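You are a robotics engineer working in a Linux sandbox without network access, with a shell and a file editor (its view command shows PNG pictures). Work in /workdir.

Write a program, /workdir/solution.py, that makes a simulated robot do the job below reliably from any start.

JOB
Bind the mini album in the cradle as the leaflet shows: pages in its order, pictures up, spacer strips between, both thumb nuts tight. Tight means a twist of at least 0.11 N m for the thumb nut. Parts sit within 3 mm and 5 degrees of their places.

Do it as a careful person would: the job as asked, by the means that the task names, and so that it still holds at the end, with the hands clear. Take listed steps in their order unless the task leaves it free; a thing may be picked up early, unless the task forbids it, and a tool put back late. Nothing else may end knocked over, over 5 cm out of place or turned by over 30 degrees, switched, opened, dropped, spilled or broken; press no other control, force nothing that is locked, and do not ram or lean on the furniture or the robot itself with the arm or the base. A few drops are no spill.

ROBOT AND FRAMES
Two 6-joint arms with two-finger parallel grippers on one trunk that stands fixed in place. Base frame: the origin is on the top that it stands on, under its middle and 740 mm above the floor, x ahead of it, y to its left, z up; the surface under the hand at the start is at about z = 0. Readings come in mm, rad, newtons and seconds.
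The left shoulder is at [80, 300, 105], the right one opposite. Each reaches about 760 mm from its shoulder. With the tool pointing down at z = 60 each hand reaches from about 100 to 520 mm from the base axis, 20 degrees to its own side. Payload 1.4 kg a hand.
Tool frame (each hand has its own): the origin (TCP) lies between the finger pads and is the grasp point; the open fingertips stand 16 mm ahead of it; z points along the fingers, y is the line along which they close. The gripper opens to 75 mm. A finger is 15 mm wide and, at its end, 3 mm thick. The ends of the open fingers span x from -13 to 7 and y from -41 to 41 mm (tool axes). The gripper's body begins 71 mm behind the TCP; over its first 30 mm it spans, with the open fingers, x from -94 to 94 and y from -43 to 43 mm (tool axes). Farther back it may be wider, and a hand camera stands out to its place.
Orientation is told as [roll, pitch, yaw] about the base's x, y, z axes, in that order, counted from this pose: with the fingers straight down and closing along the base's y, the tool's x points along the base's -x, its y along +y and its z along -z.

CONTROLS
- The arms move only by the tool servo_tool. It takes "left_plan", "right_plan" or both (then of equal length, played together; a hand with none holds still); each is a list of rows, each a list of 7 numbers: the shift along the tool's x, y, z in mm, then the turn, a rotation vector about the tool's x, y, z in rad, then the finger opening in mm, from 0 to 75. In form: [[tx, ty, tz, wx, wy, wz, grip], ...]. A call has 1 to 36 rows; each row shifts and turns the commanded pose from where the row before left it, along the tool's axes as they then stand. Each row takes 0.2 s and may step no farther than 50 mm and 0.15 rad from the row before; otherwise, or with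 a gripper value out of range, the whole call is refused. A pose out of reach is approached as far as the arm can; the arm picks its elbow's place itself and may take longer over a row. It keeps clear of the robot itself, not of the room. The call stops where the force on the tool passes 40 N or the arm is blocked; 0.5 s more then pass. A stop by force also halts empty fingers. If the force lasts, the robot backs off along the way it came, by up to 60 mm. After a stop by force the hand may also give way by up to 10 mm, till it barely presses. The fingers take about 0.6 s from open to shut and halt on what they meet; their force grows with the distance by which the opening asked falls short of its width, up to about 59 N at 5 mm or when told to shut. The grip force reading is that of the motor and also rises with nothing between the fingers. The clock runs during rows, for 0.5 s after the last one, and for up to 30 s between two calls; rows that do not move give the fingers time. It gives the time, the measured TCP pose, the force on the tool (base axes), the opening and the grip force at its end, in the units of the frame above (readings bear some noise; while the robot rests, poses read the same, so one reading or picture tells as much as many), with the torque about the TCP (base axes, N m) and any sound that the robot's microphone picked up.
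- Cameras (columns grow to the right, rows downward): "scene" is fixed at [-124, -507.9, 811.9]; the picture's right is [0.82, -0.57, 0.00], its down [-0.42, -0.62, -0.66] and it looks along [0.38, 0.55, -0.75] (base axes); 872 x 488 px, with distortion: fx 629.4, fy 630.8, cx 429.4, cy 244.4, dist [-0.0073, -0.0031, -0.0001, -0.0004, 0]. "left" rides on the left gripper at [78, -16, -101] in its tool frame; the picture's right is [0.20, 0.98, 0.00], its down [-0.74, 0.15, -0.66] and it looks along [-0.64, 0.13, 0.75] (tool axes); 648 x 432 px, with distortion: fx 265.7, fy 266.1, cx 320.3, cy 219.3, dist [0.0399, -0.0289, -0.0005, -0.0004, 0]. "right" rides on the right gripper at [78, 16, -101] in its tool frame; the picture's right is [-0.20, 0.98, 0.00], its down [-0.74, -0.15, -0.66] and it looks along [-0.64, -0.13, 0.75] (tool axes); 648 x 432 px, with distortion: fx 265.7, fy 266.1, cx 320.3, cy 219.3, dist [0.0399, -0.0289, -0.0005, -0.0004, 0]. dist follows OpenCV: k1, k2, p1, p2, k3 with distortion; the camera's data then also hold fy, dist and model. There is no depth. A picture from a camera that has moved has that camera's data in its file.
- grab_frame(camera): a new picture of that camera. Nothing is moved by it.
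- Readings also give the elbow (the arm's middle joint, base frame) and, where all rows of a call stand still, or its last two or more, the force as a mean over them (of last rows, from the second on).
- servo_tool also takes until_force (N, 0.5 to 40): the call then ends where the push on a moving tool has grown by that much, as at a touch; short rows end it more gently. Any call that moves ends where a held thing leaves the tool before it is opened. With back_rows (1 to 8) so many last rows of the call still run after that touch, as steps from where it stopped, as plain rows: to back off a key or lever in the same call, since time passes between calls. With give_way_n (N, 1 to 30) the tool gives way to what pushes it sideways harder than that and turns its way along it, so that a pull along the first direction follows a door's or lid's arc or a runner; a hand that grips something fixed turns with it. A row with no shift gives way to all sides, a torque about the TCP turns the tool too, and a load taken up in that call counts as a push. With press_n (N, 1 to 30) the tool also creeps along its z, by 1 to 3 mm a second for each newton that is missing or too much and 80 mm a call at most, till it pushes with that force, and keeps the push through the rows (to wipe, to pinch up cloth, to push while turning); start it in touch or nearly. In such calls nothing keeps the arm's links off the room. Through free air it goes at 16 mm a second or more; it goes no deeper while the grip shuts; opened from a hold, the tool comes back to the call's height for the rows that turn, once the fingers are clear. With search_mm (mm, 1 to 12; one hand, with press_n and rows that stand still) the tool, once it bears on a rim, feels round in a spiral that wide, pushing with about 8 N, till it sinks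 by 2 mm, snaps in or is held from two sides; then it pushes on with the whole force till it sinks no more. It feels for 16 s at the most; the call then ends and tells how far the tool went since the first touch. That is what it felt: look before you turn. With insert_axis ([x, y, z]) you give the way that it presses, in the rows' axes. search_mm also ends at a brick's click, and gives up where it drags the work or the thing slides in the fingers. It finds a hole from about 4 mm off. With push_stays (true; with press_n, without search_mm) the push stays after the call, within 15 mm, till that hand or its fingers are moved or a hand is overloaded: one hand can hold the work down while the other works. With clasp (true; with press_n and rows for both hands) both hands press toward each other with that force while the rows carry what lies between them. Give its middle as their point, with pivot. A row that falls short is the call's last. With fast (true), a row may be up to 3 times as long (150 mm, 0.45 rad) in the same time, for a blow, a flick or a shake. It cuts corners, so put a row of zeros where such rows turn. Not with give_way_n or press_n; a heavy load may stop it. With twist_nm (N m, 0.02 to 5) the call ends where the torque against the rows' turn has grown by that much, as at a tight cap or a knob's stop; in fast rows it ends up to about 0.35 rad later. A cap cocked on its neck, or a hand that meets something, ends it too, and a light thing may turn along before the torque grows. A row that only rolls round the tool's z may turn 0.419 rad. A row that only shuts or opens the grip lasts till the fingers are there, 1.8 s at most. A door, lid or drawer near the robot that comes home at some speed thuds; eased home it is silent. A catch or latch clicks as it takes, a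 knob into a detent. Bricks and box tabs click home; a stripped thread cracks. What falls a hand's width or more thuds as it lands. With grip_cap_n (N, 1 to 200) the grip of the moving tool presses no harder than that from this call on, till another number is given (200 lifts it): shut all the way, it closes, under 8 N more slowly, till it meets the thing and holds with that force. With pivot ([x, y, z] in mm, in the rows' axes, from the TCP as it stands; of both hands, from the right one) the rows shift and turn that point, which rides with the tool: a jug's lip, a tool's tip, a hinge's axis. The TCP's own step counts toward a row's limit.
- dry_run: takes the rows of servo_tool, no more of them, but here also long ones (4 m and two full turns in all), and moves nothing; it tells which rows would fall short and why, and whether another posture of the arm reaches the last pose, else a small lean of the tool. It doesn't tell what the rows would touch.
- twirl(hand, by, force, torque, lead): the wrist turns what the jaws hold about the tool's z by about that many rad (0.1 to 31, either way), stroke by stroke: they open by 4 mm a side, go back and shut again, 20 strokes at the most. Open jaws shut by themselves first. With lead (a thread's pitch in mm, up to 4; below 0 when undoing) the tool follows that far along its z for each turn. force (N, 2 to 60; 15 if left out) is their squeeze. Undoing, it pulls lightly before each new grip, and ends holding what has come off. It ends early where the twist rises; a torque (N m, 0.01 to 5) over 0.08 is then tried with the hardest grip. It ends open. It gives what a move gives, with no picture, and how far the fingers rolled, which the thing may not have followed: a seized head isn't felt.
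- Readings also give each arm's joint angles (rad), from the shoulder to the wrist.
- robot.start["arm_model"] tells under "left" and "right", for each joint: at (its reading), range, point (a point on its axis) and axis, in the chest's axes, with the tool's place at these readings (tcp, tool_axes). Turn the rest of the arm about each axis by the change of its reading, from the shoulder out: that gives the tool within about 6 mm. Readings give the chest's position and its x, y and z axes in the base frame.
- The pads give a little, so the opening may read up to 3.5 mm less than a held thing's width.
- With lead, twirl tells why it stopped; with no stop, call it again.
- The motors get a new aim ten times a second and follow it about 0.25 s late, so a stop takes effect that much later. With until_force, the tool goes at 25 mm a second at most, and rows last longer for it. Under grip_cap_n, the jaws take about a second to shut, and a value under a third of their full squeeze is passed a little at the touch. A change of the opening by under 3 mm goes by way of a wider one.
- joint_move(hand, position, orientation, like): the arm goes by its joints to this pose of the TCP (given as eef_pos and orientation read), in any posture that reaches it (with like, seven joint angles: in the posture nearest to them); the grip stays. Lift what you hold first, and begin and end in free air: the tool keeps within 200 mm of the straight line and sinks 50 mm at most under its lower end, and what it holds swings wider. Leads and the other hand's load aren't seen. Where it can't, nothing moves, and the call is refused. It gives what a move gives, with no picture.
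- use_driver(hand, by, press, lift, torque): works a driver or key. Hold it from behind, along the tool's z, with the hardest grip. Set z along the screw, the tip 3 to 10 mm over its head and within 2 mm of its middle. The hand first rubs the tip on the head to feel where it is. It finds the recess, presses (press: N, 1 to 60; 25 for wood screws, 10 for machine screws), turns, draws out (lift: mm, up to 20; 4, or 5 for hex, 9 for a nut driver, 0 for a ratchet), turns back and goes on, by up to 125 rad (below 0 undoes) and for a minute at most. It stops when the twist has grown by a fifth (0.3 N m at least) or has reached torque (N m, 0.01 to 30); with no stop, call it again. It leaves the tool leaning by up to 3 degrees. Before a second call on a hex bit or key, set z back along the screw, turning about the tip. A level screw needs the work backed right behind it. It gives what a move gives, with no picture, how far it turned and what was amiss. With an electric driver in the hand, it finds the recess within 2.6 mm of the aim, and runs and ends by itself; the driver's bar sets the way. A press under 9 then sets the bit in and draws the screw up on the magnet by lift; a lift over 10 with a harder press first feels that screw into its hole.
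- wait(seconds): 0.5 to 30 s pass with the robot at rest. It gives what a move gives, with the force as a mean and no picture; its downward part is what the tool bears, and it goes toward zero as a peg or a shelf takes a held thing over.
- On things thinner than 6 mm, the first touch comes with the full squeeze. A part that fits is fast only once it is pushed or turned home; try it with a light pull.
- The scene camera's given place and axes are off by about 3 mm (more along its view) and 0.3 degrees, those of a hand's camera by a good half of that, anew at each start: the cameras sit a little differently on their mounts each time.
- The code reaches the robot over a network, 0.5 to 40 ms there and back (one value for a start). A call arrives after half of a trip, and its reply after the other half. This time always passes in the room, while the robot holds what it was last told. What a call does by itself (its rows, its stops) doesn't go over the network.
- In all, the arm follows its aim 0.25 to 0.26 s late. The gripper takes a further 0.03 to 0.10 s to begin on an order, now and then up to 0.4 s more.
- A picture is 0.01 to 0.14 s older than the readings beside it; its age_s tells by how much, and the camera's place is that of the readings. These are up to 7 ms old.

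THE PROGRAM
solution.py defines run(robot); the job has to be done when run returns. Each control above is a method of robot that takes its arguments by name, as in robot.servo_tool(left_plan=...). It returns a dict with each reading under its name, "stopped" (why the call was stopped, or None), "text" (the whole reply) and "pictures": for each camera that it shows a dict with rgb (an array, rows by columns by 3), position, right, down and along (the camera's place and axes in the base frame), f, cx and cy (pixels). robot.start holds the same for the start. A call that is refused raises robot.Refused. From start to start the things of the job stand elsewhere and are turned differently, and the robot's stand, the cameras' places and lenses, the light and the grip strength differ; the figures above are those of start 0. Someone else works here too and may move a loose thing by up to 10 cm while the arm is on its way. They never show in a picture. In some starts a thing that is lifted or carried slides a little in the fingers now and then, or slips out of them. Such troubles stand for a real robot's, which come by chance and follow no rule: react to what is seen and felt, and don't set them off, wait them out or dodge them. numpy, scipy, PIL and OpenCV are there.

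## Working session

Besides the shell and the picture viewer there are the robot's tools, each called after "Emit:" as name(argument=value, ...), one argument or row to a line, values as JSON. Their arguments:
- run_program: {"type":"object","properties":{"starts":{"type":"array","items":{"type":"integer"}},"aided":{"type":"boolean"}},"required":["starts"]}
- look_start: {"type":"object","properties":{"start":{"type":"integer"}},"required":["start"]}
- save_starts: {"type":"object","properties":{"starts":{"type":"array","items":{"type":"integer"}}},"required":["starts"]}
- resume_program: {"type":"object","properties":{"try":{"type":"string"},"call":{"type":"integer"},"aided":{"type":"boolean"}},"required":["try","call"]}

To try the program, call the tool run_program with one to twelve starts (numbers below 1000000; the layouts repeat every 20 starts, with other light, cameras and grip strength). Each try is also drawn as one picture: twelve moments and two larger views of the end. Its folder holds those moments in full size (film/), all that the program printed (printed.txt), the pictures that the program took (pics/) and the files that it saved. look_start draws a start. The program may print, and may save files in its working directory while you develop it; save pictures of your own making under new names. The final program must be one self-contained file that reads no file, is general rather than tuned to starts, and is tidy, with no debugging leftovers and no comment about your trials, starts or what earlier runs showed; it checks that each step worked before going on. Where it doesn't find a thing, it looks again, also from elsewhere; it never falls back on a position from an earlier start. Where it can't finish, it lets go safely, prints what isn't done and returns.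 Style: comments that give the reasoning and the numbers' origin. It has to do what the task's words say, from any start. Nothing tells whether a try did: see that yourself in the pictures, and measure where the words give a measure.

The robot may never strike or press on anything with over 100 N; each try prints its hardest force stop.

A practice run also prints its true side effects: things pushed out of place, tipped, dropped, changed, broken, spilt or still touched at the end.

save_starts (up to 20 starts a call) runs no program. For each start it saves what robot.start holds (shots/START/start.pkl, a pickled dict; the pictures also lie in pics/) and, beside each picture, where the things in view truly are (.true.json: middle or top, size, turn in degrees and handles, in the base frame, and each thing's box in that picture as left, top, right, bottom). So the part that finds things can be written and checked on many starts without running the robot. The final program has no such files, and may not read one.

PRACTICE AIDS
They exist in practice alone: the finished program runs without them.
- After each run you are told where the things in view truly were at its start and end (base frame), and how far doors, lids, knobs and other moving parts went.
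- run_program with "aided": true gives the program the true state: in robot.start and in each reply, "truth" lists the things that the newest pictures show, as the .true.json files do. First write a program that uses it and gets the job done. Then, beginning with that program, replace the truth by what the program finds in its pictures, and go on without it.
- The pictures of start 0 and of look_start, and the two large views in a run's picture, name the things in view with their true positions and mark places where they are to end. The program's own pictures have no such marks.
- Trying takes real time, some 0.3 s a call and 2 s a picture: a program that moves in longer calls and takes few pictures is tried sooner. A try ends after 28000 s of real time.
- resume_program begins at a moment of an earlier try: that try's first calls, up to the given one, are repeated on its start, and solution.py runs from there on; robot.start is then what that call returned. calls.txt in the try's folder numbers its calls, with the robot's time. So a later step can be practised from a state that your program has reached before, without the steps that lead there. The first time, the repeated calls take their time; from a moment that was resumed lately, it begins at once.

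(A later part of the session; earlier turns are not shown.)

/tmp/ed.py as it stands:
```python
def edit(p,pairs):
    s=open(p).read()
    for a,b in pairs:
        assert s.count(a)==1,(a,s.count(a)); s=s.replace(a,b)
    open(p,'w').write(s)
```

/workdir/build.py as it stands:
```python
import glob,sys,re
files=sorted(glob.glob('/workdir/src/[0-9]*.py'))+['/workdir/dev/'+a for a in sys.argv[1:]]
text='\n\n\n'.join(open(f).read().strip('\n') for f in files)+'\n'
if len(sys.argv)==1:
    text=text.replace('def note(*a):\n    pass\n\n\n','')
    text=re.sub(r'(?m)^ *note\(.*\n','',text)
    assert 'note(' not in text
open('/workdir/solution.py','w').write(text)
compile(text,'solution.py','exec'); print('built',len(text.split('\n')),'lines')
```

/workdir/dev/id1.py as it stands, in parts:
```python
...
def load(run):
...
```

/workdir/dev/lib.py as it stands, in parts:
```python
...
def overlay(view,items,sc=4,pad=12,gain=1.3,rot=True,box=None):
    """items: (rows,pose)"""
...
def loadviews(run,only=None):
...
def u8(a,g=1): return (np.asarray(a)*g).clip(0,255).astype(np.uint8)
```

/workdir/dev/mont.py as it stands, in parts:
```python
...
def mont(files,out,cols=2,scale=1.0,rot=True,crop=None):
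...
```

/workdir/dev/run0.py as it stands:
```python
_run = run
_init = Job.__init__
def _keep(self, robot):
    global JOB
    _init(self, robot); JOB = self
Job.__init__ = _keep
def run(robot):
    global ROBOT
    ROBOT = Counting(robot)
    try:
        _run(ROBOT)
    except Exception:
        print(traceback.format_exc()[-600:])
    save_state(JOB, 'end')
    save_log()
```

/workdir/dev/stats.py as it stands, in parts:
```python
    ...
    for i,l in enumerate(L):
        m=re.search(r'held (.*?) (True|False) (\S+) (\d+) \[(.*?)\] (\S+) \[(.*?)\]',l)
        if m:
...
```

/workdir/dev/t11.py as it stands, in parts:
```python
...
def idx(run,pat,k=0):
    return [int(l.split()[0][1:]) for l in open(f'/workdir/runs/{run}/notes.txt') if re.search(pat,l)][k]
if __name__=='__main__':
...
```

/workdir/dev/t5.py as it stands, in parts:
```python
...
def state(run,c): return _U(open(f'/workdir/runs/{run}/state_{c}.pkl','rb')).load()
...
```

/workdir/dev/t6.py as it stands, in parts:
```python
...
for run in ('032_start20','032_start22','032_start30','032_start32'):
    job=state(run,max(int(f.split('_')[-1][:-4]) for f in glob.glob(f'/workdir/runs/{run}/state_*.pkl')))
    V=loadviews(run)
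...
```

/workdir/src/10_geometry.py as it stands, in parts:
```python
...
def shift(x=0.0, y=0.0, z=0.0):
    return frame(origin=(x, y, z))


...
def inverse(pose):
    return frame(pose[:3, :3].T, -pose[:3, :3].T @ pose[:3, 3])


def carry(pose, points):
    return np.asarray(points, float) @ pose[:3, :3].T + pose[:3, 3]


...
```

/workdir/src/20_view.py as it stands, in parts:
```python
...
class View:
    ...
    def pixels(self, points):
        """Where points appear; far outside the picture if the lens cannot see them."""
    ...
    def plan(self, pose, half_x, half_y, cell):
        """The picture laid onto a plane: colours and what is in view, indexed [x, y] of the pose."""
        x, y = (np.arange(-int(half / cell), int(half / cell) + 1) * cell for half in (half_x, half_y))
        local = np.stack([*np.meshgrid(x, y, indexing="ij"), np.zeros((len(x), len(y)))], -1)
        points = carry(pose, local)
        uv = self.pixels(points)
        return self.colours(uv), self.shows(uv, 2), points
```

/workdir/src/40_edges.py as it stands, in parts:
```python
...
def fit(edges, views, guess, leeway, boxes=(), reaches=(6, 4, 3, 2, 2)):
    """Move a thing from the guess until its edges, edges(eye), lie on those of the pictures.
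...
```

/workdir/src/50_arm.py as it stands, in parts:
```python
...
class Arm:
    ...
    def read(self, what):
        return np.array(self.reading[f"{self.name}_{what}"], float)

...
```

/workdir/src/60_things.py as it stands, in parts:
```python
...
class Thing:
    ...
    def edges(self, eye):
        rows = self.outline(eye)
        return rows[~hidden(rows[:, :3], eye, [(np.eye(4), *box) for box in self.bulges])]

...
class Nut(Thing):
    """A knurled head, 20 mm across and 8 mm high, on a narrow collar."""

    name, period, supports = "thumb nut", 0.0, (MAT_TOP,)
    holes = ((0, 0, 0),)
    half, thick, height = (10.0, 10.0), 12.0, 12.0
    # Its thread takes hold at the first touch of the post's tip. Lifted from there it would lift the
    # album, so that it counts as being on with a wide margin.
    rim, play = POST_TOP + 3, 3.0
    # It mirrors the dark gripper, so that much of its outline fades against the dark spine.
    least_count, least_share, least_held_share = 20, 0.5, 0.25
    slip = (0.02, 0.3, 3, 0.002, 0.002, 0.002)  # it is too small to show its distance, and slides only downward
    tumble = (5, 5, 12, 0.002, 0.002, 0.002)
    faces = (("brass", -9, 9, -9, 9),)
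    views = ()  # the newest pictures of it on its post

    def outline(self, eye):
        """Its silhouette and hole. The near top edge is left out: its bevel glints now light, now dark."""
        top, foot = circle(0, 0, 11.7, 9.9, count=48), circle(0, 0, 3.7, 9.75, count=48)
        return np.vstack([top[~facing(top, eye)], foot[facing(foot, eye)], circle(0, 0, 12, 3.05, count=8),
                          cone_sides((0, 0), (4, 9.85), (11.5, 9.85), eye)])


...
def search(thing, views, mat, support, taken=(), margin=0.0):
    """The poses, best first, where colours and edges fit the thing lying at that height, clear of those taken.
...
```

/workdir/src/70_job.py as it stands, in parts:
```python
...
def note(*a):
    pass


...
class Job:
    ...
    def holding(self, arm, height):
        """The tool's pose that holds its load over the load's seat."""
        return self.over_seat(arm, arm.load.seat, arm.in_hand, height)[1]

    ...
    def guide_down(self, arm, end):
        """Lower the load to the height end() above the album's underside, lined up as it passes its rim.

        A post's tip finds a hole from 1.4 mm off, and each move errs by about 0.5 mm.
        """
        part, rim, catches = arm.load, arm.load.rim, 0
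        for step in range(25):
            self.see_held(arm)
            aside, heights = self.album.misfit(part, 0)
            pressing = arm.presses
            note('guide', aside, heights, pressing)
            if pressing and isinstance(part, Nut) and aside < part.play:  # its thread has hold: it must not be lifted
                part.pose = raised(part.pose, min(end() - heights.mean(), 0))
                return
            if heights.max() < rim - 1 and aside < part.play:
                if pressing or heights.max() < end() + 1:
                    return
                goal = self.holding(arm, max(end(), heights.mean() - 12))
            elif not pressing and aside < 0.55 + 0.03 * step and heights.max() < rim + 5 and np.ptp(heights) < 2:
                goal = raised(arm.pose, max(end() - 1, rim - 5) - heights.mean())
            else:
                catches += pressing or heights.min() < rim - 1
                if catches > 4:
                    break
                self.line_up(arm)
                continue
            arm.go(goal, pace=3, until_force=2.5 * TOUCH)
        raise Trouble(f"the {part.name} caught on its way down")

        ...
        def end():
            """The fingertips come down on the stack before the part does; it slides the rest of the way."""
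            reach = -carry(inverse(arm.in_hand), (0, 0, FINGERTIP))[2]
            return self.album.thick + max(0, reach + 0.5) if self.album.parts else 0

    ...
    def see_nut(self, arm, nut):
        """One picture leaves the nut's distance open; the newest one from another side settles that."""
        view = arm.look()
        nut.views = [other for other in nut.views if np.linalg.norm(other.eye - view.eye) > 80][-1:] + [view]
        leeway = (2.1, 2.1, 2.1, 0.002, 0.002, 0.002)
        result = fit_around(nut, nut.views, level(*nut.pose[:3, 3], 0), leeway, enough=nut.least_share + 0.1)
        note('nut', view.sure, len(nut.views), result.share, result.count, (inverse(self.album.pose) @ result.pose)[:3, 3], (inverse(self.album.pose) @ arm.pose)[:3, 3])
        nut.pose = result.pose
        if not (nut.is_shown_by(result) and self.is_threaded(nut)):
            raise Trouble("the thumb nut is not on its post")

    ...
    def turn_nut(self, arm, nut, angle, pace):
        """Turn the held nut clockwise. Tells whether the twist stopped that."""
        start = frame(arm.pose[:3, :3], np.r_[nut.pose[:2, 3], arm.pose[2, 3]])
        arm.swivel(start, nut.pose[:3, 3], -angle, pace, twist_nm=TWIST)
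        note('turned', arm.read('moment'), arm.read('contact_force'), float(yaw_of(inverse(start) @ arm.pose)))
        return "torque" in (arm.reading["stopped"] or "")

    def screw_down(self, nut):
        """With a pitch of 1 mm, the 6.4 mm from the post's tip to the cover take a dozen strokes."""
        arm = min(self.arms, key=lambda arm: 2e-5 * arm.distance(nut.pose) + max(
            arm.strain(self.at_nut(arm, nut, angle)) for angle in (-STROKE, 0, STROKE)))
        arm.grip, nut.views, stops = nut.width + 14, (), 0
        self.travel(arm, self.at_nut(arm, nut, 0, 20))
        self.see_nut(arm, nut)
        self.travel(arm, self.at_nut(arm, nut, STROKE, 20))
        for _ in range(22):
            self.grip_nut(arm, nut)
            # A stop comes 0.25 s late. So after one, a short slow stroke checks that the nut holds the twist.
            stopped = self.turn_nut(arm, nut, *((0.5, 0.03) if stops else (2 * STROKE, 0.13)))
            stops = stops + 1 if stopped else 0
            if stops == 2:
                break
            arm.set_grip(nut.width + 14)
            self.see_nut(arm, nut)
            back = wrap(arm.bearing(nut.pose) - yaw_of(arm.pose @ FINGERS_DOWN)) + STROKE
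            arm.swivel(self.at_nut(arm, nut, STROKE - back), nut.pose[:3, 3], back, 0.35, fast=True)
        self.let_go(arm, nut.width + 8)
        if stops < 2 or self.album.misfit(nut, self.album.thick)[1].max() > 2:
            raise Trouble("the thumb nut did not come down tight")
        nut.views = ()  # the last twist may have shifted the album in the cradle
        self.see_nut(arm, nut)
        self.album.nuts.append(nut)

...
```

```bash
cd /workdir/dev; cat > t16.py <<'E'
from t5 import *
run='046_start36'; ks=[186,187,188,189,190]
V=loadviews(run,set(ks)); ims=[]; nut=Nut()
import re
N={int(l.split()[0][1:]):np.array(re.search(r'\[(.*?)\]',l)[1].split(),float) for l in open(f'/workdir/runs/{run}/notes.txt') if ' nut True' in l and 'held' not in l and 'lying' not in l}
c=max(int(f.split('_')[-1][:-4]) for f in glob.glob(f'/workdir/runs/{run}/state_*.pkl') if int(f.split('_')[-1][:-4])<440)
for k in ks:
    v=V[k]
    t=[x for x in (v.truth or []) if 'nut' in x['name']]
    t=min(t,key=lambda x:np.linalg.norm(np.array(x['centre'])-v.tool[:3,3]))
    P=shift(*(np.array(t['centre'])-(0,0,6)))
    r=fit(nut.edges,[v],P,(2,2,.01,.002,.002,.002)); P=r.pose
    uv=v.pixels(carry(P,(0,0,6)))
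    box=(int(uv[0]-45),int(uv[1]-45),int(uv[0]+45),int(uv[1]+45))
    ims.append(overlay(v,[(nut.edges(carry(inverse(P),v.eye)),P)],sc=4,box=box,gain=2))
    print(k,v.where,v.sure,v.opening,P[:3,3],r.share,v.eye)
mont(ims,'/workdir/pics/t16.png',3,1.0)
E
python t16.py; cd ..; python - <<'E'
import re,glob
for f in sorted(glob.glob('/workdir/runs/046*/notes.txt')):
    seq=[];part=''
    for l in open(f):
        if 'PLAN' in l: part=' '.join(l.split()[3:8])
        g=re.search(r'guide (\S+) \[(.*?)\] (\S+)',l)
        if g: seq.append(g[1]+'@'+'/'.join('%.0f'%float(x) for x in g[2].split())+('P' if g[3]=='True' else ''))
        if ' TRUE ' in l:
            if len(seq)>11: print(f.split('/')[-2],l.split()[0],part,' '.join(seq))
            seq=[]
E
```

```text
186 see_nut<_logged_nut True 34.8 [247.91  56.22  69.  ] 0.8636363636363636 [211.02 -10.21 187.69]
187 see_nut<_logged_nut True 33.2 [249.53  56.1   68.  ] 0.8939393939393939 [312.03 102.14 187.45]
188 see_nut<_logged_nut True 33.2 [248.87  55.92  68.  ] 0.9393939393939394 [208.7  -13.89 190.48]
189 see_nut<_logged_nut True 33.9 [249.53  55.9   68.  ] 0.835820895522388 [311.56 104.18 191.76]
190 see_nut<_logged_nut True 33.9 [248.43  55.39  68.  ] 0.9242424242424242 [209.22 -14.78 190.22]
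046_start25 #34 PLAN post cover right 0.03 1.28@17/16 1.17@9/9 0.49@6/7 0.78@2/2 0.20@0/1 0.20@0/1 0.21@0/1 0.20@0/1 0.17@0/1 0.16@0/1 0.15@0/1 0.18@0/1 0.20@0/1 0.24@0/1 0.31@0/1 0.36@0/2 0.32@0/1 0.38@0/1P
046_start25 #61 PLAN spacer strip right 0.05 3.16@53/53 2.72@45/46 0.65@44/44 0.92@47/47 1.61@44/45 1.38@47/47 1.27@48/49 1.31@46/46 0.48@46/47 1.18@37/37 0.18@26/26 1.03@18/17 0.94@17/16 0.91@17/16 0.98@17/16 0.99@17/16 1.01@17/16 1.02@17/16 1.10@16/16 1.07@16/16P
046_start25 #97 PLAN spacer strip right 0.05 1.94@50/50 1.75@46/46 2.02@48/48 0.52@44/45 1.17@37/38 0.88@26/26 0.86@20/20 0.82@20/20 0.88@20/20 0.85@20/20 0.85@20/20 0.82@20/20 0.78@20/20 0.76@20/19 0.79@20/19 0.89@19/19 0.84@19/19P
046_start25 #130 PLAN spacer strip left 0.02 1.57@54/53 1.19@47/46 1.30@45/45 1.70@46/46 1.66@46/47 1.08@47/48 2.00@46/47 1.47@46/46 0.97@46/46 0.18@47/47 0.24@40/41 0.63@28/34 0.43@31/26 0.41@28/27 0.10@27/30 0.50@28/26 1.20@28/27
046_start43 #44 PLAN spacer strip right 0.01 0.67@53/53 1.17@44/45 1.29@45/45 0.88@48/48 0.73@46/46 0.64@46/47 1.09@44/45P 0.71@44/45 0.36@37/39 0.48@31/26 0.77@14/17 0.67@14/15
046_start43 #64 PLAN red page left 0.01 2.58@53/53 0.73@47/47 0.70@45/45 1.98@47/47 0.89@47/46 0.92@47/46 0.85@46/45 1.19@48/48 1.19@46/46 0.80@46/46 1.14@40/40 0.95@30/29 1.00@19/19
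046_start55 #78 PLAN green page left 0.01 0.50@53/52 0.83@48/46 0.64@46/46 0.97@45/45 2.29@47/47 1.75@46/46 1.41@47/47 2.14@45/45 0.11@47/47 0.58@39/39 0.92@26/26 1.00@24/24
```

View /workdir/pics/t16.png

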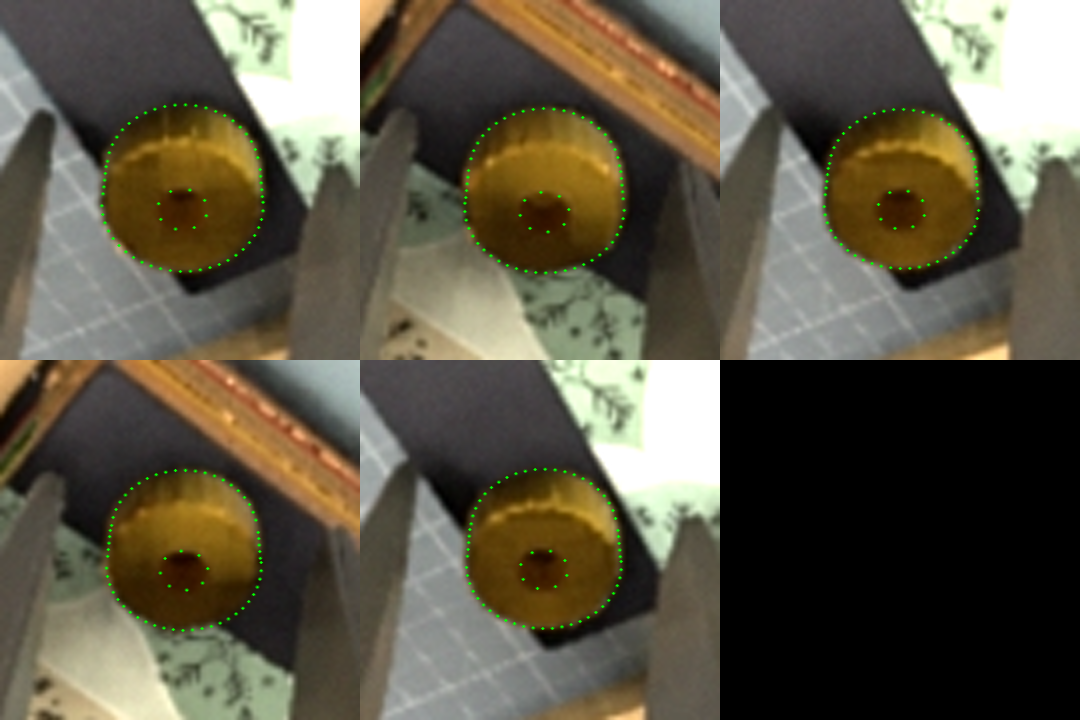

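```bash
cd /workdir; python - <<'E'
exec(open('/tmp/ed.py').read())
edit('src/70_job.py',[
('''                if pressing or heights.max() < end() + 1:
                    return
                goal = self.holding(arm, max(end(), heights.mean() - 12))
''','''                if pressing or heights.mean() < end() + 1:
                    return
                goal = self.holding(arm, max(end() - 1, heights.mean() - 12))
'''),
('''        leeway = (2.1, 2.1, 2.1, 0.002, 0.002, 0.002)
''','''        leeway = (2.1, 2.1, 2.1 if len(nut.views) > 1 else 0.4, 0.002, 0.002, 0.002)
'''),
('''        note('turned', arm.read('moment')''','''        nut.views = ()  # it has sunk, and the album may have shifted in the cradle
        note('turned', arm.read('moment')'''),
('''        nut.views = ()  # the last twist may have shifted the album in the cradle
''',''),
])
edit('src/60_things.py',[("    views = ()  # the newest pictures of it on its post","    views = ()  # the newest pictures of it on its post, since it was last turned")])
E
sed -n '/def see_nut/,/def fasten/p' src/70_job.py; grep -n -B6 -A12 TROUBLE runs/046_start37/notes.txt | cut -c1-200; sed -n '/PLAN thumb nut/,$p' runs/046_start35/notes.txt | head -24 | cut -c1-150
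```

```text
    def see_nut(self, arm, nut):
        """One picture leaves the nut's distance open; the newest one from another side settles that."""
        view = arm.look()
        nut.views = [other for other in nut.views if np.linalg.norm(other.eye - view.eye) > 80][-1:] + [view]
        leeway = (2.1, 2.1, 2.1 if len(nut.views) > 1 else 0.4, 0.002, 0.002, 0.002)
        result = fit_around(nut, nut.views, level(*nut.pose[:3, 3], 0), leeway, enough=nut.least_share + 0.1)
        note('nut', view.sure, len(nut.views), result.share, result.count, (inverse(self.album.pose) @ result.pose)[:3, 3], (inverse(self.album.pose) @ arm.pose)[:3, 3])
        nut.pose = result.pose
        if not (nut.is_shown_by(result) and self.is_threaded(nut)):
            raise Trouble("the thumb nut is not on its post")

    def grip_nut(self, arm, nut):
        """Close round the nut at the start of a stroke."""
        for attempt in range(4):
            self.see_nut(arm, nut)
            goal = self.at_nut(arm, nut, STROKE)
            if np.linalg.norm((goal - arm.pose)[:3, 3]) < 1.0 + 0.2 * attempt:
                break
            arm.go(goal, pace=5, until_force=2.5 * TOUCH)
        arm.set_grip(0, grip_cap_n=60)  # the pads then slip on the knurl at 0.3 to 0.6 N m, which spares the thread
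        if not arm.spans(nut):
            raise Trouble("the fingers did not close on the thumb nut")

    def turn_nut(self, arm, nut, angle, pace):
        """Turn the held nut clockwise. Tells whether the twist stopped that."""
        start = frame(arm.pose[:3, :3], np.r_[nut.pose[:2, 3], arm.pose[2, 3]])
        arm.swivel(start, nut.pose[:3, 3], -angle, pace, twist_nm=TWIST)
        nut.views = ()  # it has sunk, and the album may have shifted in the cradle
        note('turned', arm.read('moment'), arm.read('contact_force'), float(yaw_of(inverse(start) @ arm.pose)))
        return "torque" in (arm.reading["stopped"] or "")

    def screw_down(self, nut):
        """With a pitch of 1 mm, the 6.4 mm from the post's tip to the cover take a dozen strokes."""
        arm = min(self.arms, key=lambda arm: 2e-5 * arm.distance(nut.pose) + max(
            arm.strain(self.at_nut(arm, nut, angle)) for angle in (-STROKE, 0, STROKE)))
        arm.grip, nut.views, stops = nut.width + 14, (), 0
        self.travel(arm, self.at_nut(arm, nut, 0, 20))
        self.see_nut(arm, nut)
        self.travel(arm, self.at_nut(arm, nut, STROKE, 20))
        for _ in range(22):
            self.grip_nut(arm, nut)
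            # A stop comes 0.25 s late. So after one, a short slow stroke checks that the nut holds the twist.
            stopped = self.turn_nut(arm, nut, *((0.5, 0.03) if stops else (2 * STROKE, 0.13)))
            stops = stops + 1 if stopped else 0
            if stops == 2:
                break
            arm.set_grip(nut.width + 14)
            self.see_nut(arm, nut)
            back = wrap(arm.bearing(nut.pose) - yaw_of(arm.pose @ FINGERS_DOWN)) + STROKE
            arm.swivel(self.at_nut(arm, nut, STROKE - back), nut.pose[:3, 3], back, 0.35, fast=True)
        self.let_go(arm, nut.width + 8)
        if stops < 2 or self.album.misfit(nut, self.album.thick)[1].max() > 2:
            raise Trouble("the thumb nut did not come down tight")
        self.see_nut(arm, nut)
        self.album.nuts.append(nut)

    def fasten(self, nut):
290-#141 c335 380s seated 0.86 206 [-0.08 -0.28 -0.59 -0.03 -1.5 -0.01] 0.30 [-0.11 -0.08]
291-#141 c335 380s TRUE ([231.0, 19.0, 65.0], -90.0, 2, [63.0, 68.0]) [231.31 19.91 63.67]
292-#141 c335 380s STATE 335 thumb nut
293-#141 c337 385s PLAN thumb nut left 0.01 [-1. 0. 0.]
294-#142 c339 388s lying thumb nut True 0.55 66 [-0.77 6.22 0. -0. -0. 0. ]
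295-#143 c341 390s lying thumb nut True 0.46 52 [-0.11 8.81 0. -0. 0. 0. ]
296:#143 c341 390s TROUBLE the thumb nut is no longer where it was
297-#149 c358 414s cradle 0.74 329 [-0.06 -0.52 -0.12 -0.02 -0.03 0.06]
298-#149 c358 414s search thumb nut 0.90 0.97 [ 0.2 0.12 -0.54 -0. 0. 0. ]
299-#149 c358 414s search thumb nut 0.93 0.93 [ 0.02 -0.08 -0.34 -0. 0. 0. ]
300-#149 c358 414s found [('thumb nut', [372.0, 3.0, 8.0]), ('thumb nut', [302.0, 32.0, 8.0])]
301-#149 c359 414s PLAN thumb nut left 0.01 [-1. 0. 0.]
302-#150 c361 419s lying thumb nut True 1.00 66 [-0.12 -0.11 0.01 -0. -0. -0. ]
303-#151 c363 422s lying thumb nut True 0.91 66 [-0.09 0.15 0. -0. 0. 0. ]
304-#151 c363 422s grasp error [-1.21 -0.58 -5.24] [-0.3 0.4 1.6]
305-#152 c365 423s lying thumb nut True 0.92 60 [ 0.03 0.03 0.01 -0. -0. -0. ]
306-#152 c365 423s grasp error [ 0.14 -0.93 0.23] [0.5 0.1 2.2]
307-#152 c366 425s shut 18.70 27.3
308-#153 c367 425s lying thumb nut True 0.83 29 [-0.02 0.14 -0.01 0. 0. 0. ]
#148 c351 392s PLAN thumb nut left 0.01 [-1. 0. 0.]
#149 c353 395s lying thumb nut True 0.95 66 [-0.24 0.36 -0. -0. 0. 0. ]
#150 c355 398s lying thumb nut True 0.86 66 [ 0.08 0.01 0. 0. -0. 0. ]
#150 c355 398s grasp error [ 1.45 1.22 -6.86] [ 1.7 -2. 0.6]
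#151 c357 398s lying thumb nut True 0.89 53 [-0.08 -0.1 0. -0. 0. -0. ]
#151 c357 398s grasp error [1.5 0.33 0.6 ] [ 2.7 -3.3 0.7]
#152 c359 400s lying thumb nut True 0.85 55 [ 0.14 -0.01 0. -0. 0. 0. ]
#152 c359 400s grasp error [ 1.35 -0.04 0.62] [ 2.1 -2.6 1.1]
#152 c360 401s shut 18.70 27.5
#153 c361 401s lying thumb nut True 0.89 27 [ 1.94 -0.42 0.01 0. 0. 0. ]
#154 c363 402s held thumb nut True 0.96 27 [-0. 0. -0.01 0. 0. 0. ] 18.70 [ 0.1 0.1 -2.1]
#155 c365 405s held thumb nut True 0.78 27 [-0. 0.03 -0.06 0. -0. -0. ] 18.70 [ 3.3 -5. 1.7]
#155 c365 405s album True 0.91 109 0.80 20 [-0.11 0.08 0. 0. 0. 0.44] [ 0.05 -0.22]
#156 c367 407s held thumb nut True 0.70 27 [ 0. 0.01 0.41 0. -0. -0. ] 18.70 [0.2 1. 2. ]
#156 c367 407s guide 1.08 [56.95] False
#157 c369 408s held thumb nut True 0.56 27 [ 0. 0.01 0.06 0. -0. -0. ] 18.70 [-0.1 -0.3 1.3]
#157 c369 408s guide 0.76 [49.91] False
#158 c371 410s held thumb nut True 0.56 27 [ 0. 0. -0.01 0. -0. -0. ] 18.70 [ 2.1 -2.7 1.4]
#158 c371 410s guide 0.28 [49.51] False
#159 c373 411s held thumb nut True 0.59 27 [ 0. 0.01 0.15 0. -0. -0. ] 18.70 [ 1.6 -1.1 1.6]
#159 c373 411s guide 0.47 [41.94] False
#160 c379 424s nut True 1 0.94 66 [35.39 17.23 41.5 ] [36.78 19.94 80.09]
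#160 c379 424s true ([203.0, 25.0, 79.0], -25.0, 0, [73.0, 85.0])
#161 c381 428s nut True 2 0.86 132 [34.96 17.96 40.08] [35.3 15.47 80.7 ]
```

View /workdir/runs/046_start55/film.png

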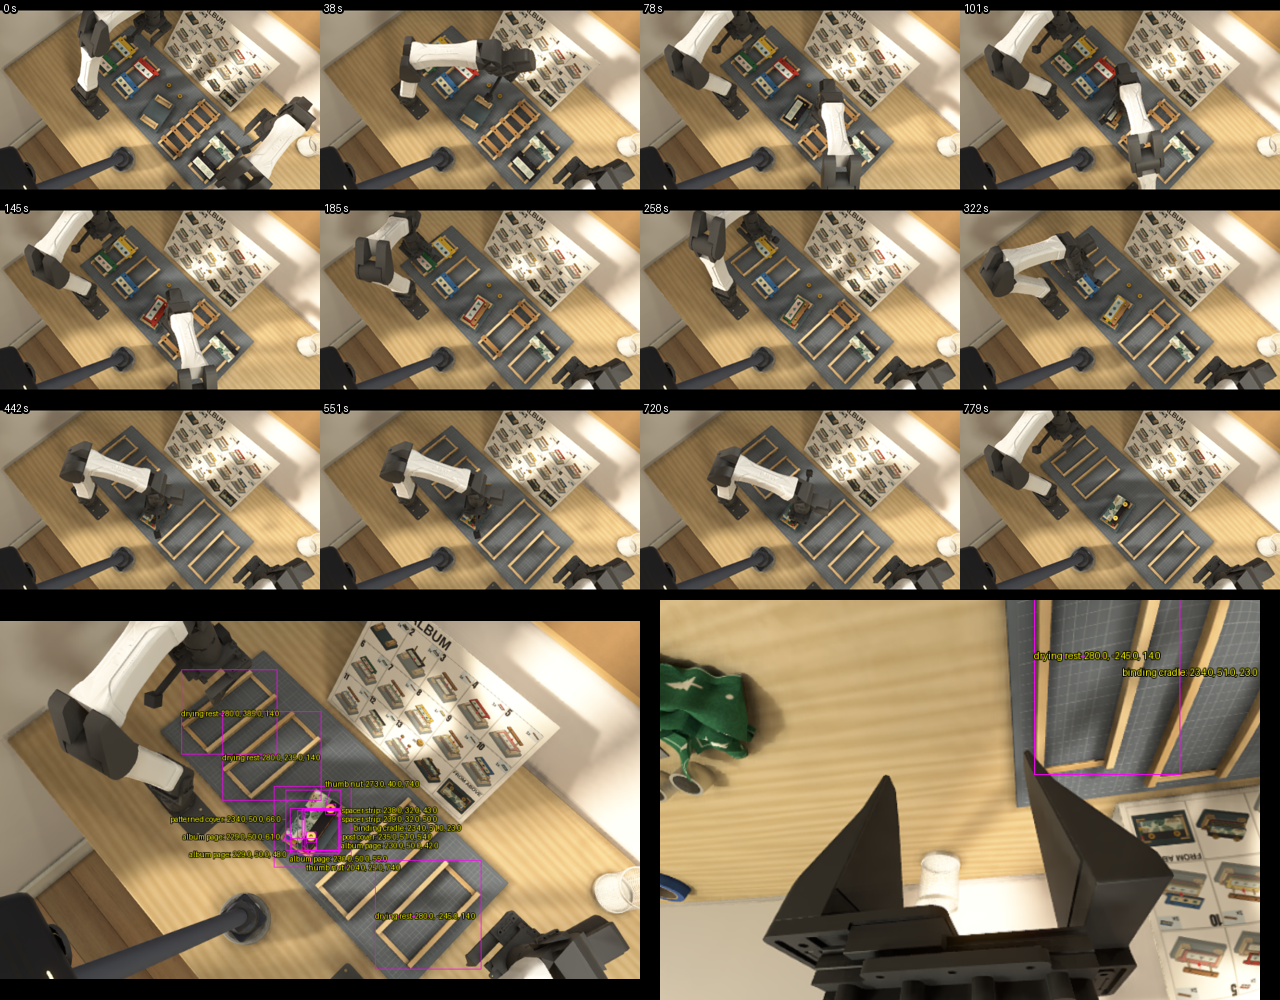

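```bash
cd /workdir; python - <<'E'
import re,glob,collections,numpy as np
np.set_printoptions(precision=2,suppress=True,linewidth=200)
S=collections.defaultdict(list)
for f in sorted(glob.glob('/workdir/runs/0[34]*/notes.txt')):
    if int(f.split('/')[-2][:3]) not in (33,34,35,42,46): continue
    for l in open(f):
        m=re.search(r' lying (.*?) (True|False) (\S+) (\d+)',l)
        if m: S[m[1].split()[-1] if 'cover' not in m[1] else m[1]].append(float(m[3]))
        m=re.search(r's (seated|album|cradle|nut) (?:True |False )?(?:[12] )?(\d\.\d+) (\d+)',l)
        if m: S['@'+m[1]].append(float(m[2]))
for k,v in S.items(): print(k,len(v),np.sort(v)[:12],np.median(v))
E
ls runs/046_start55/film | head -20
```

```text
post cover 136 [0.76 0.8  0.82 0.82 0.83 0.83 0.83 0.83 0.83 0.83 0.84 0.84] 0.89
@cradle 73 [0.3  0.31 0.32 0.33 0.33 0.33 0.35 0.35 0.36 0.37 0.37 0.37] 0.82
@seated 441 [0.76 0.77 0.8  0.8  0.8  0.81 0.81 0.81 0.82 0.82 0.83 0.83] 0.93
strip 702 [0.34 0.55 0.84 0.87 0.88 0.88 0.89 0.91 0.91 0.92 0.92 0.92] 0.98
@album 489 [0.15 0.15 0.15 0.26 0.27 0.29 0.34 0.36 0.41 0.51 0.58 0.6 ] 0.91
page 532 [0.6  0.66 0.68 0.77 0.78 0.79 0.79 0.8  0.81 0.84 0.87 0.87] 0.96
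patterned cover 155 [0.86 0.87 0.88 0.88 0.88 0.88 0.89 0.89 0.89 0.89 0.89 0.89] 0.93
nut 338 [0.46 0.47 0.55 0.66 0.71 0.74 0.75 0.75 0.76 0.76 0.76 0.76] 0.91
@nut 2980 [0.61 0.61 0.61 0.61 0.61 0.62 0.63 0.63 0.63 0.63 0.64 0.64] 0.88
00_0s.png
01_38s.png
02_78s.png
03_101s.png
04_145s.png
05_185s.png
06_258s.png
07_322s.png
08_442s.png
09_551s.png
10_720s.png
11_779s.png
```

```bash
cd /workdir/dev; cat > t17.py <<'E'
from t5 import *
ims=[]
for run in ('046_start55','046_start58'):
    c=min(int(f.split('_')[-1][:-4]) for f in glob.glob(f'/workdir/runs/{run}/state_*.pkl'))
    job=state(run,c); V=loadviews(run,set(range(3,16)))
    P=job.cradle.pose
    vs=sorted([v for v in V if v is not None and v.where.startswith('survey')],key=lambda v:np.linalg.norm(v.eye-P[:3,3]))[:3]
    for v in vs[:3]:
        col,seen,_=v.plan(P@shift(z=15),95,95,0.45); ims.append(u8(col,1.3))
mont(ims,'/workdir/pics/t17.png',3,1.0)
E
python t17.py; cd ..; python - <<'E'
import glob,json
seen={}
for d in sorted(glob.glob('/workdir/shots/*')):
    s=int(d.split('/')[-1]); f=glob.glob(d+'/pics/*scene*.true.json')
    if not f: continue
    t=json.load(open(f[0])); t=t['things'] if isinstance(t,dict) else t
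    for x in t:
        if 'cradle' in x['name']: seen.setdefault(s%20,set()).add((tuple(x.get('centre',x.get('middle'))),x.get('yaw')))
for k in sorted(seen): print(k,seen[k])
E
```

```text
0 {((230.0, 20.0, 23.0), -90.0)}
1 {((248.0, 68.0, 23.0), 171.0)}
2 {((230.0, -80.0, 23.0), -90.0)}
3 {((280.0, 20.0, 23.0), -90.0)}
4 {((280.0, 70.0, 23.0), -90.0)}
5 {((280.0, 70.0, 23.0), -90.0)}
6 {((230.0, 20.0, 23.0), -90.0)}
7 {((280.0, 20.0, 23.0), -90.0)}
8 {((280.0, 70.0, 23.0), -90.0)}
9 {((230.0, -30.0, 23.0), -90.0)}
10 {((230.0, 20.0, 23.0), -90.0)}
11 {((230.0, 20.0, 23.0), -90.0)}
12 {((240.0, 9.0, 23.0), 165.0)}
13 {((266.0, 68.0, 23.0), -67.0)}
14 {((230.0, 20.0, 23.0), -90.0)}
15 {((234.0, 51.0, 23.0), 12.0)}
16 {((230.0, 20.0, 23.0), -90.0)}
17 {((230.0, 20.0, 23.0), -90.0)}
18 {((230.0, 20.0, 23.0), -90.0)}
19 {((228.0, 38.0, 23.0), -4.0)}
```

View /workdir/pics/t17.png

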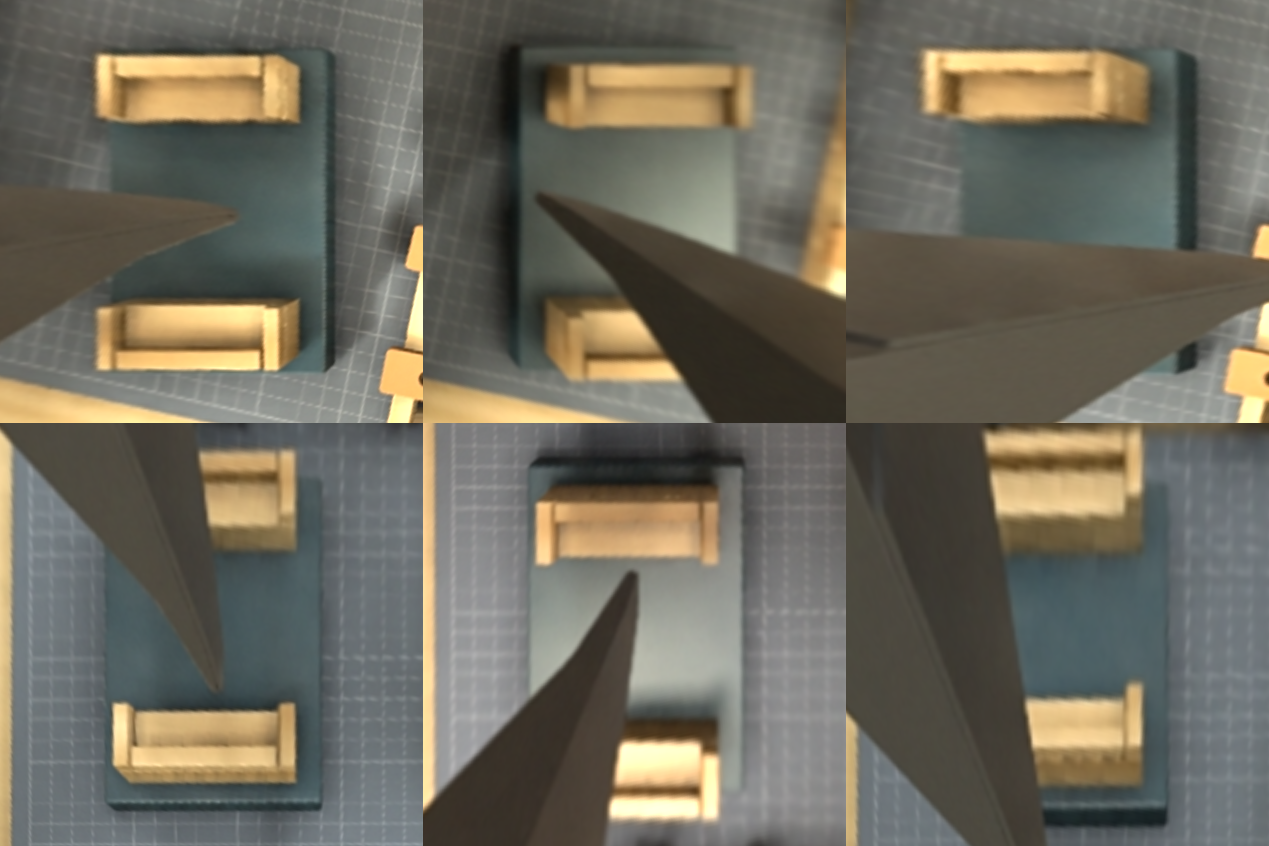

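```bash
cd /workdir; grep -h -H -E " lying (spacer strip|[a-z]+ page|thumb nut) (True|False) 0\.[0-6]" runs/03[345]*/notes.txt runs/04[26]*/notes.txt | cut -c1-170; grep -H TROUBLE runs/03[345]*/notes.txt runs/04[26]*/notes.txt | cut -c1-140; python build.py hooks.py run0.py
```

```text
runs/033_start36/notes.txt:#176 c407 446s lying thumb nut True 0.47 53 [-8. 0.22 -0. 0. -0. -0. ]
runs/034_start1/notes.txt:#72 c188 222s lying spacer strip True 0.34 128 [-0. -0.41 0.01 0. -0. -0.49]
runs/034_start13/notes.txt:#66 c168 193s lying blue page True 0.60 246 [ 0.06 0.13 0.02 -0. 0.01 -0.03]
runs/034_start13/notes.txt:#67 c175 206s lying spacer strip True 0.55 128 [ 0.11 -0.17 0.01 0. -0. -0.08]
runs/034_start3/notes.txt:#64 c164 185s lying blue page True 0.66 246 [ 0.14 0.05 0.03 -0.02 0. 0.02]
runs/034_start4/notes.txt:#77 c190 214s lying blue page True 0.68 246 [ 0.1 0.1 0.04 -0.02 -0. 0.01]
runs/046_start25/notes.txt:#195 c443 455s lying thumb nut True 0.66 29 [ 0.09 -0.04 0. 0. -0. -0. ]
runs/046_start37/notes.txt:#142 c339 388s lying thumb nut True 0.55 66 [-0.77 6.22 0. -0. -0. 0. ]
runs/046_start37/notes.txt:#143 c341 390s lying thumb nut True 0.46 52 [-0.11 8.81 0. -0. 0. 0. ]
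runs/033_start20/notes.txt:#214 c513 623s TROUBLE the thumb nut caught on its way down
runs/033_start20/notes.txt:#221 c531 654s TROUBLE the album is no longer where it was
runs/033_start20/notes.txt:#228 c551 689s TROUBLE the album is no longer where it was
runs/033_start20/notes.txt:#235 c571 724s TROUBLE the album is no longer where it was
runs/033_start20/notes.txt:#242 c590 759s TROUBLE the album is no longer where it was
runs/033_start35/notes.txt:#159 c374 419s TROUBLE the thumb nut is not in the fingers as it was
runs/033_start35/notes.txt:#168 c395 447s TROUBLE the thumb nut is not in the fingers as it was
runs/033_start35/notes.txt:#176 c414 475s TROUBLE the thumb nut is not in the fingers as it was
runs/033_start35/notes.txt:#185 c435 504s TROUBLE the thumb nut is not in the fingers as it was
runs/033_start35/notes.txt:#193 c454 532s TROUBLE the thumb nut is not in the fingers as it was
runs/033_start36/notes.txt:#176 c407 446s TROUBLE the thumb nut is no longer where it was
runs/033_start37/notes.txt:#203 c492 602s TROUBLE the thumb nut caught on its way down
runs/033_start37/notes.txt:#210 c509 631s TROUBLE the album is no longer where it was
runs/033_start37/notes.txt:#217 c526 661s TROUBLE the album is no longer where it was
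runs/033_start37/notes.txt:#224 c543 692s TROUBLE the album is no longer where it was
runs/033_start37/notes.txt:#231 c560 721s TROUBLE the album is no longer where it was
runs/035_start44/notes.txt:#259 c630 785s TROUBLE the thumb nut did not come down tight
runs/035_start44/notes.txt:#266 c649 811s TROUBLE the thumb nut is not on its post
runs/042_start43/notes.txt:#40 c84 114s TROUBLE the post cover caught on its way down
runs/042_start43/notes.txt:#145 c328 402s TROUBLE the spacer strip is not in sight
runs/042_start55/notes.txt:#233 c553 647s TROUBLE the thumb nut caught on its way down
runs/042_start55/notes.txt:#240 c570 677s TROUBLE the album is no longer where it was
runs/042_start55/notes.txt:#264 c629 764s TROUBLE the album is no longer where it was
runs/042_start55/notes.txt:#271 c646 792s TROUBLE the album is no longer where it was
runs/042_start55/notes.txt:#295 c705 881s TROUBLE the album is no longer where it was
runs/046_start36/notes.txt:#190 c464 561s TROUBLE the thumb nut did not come down tight
runs/046_start37/notes.txt:#143 c341 390s TROUBLE the thumb nut is no longer where it was
built 1947 lines
```

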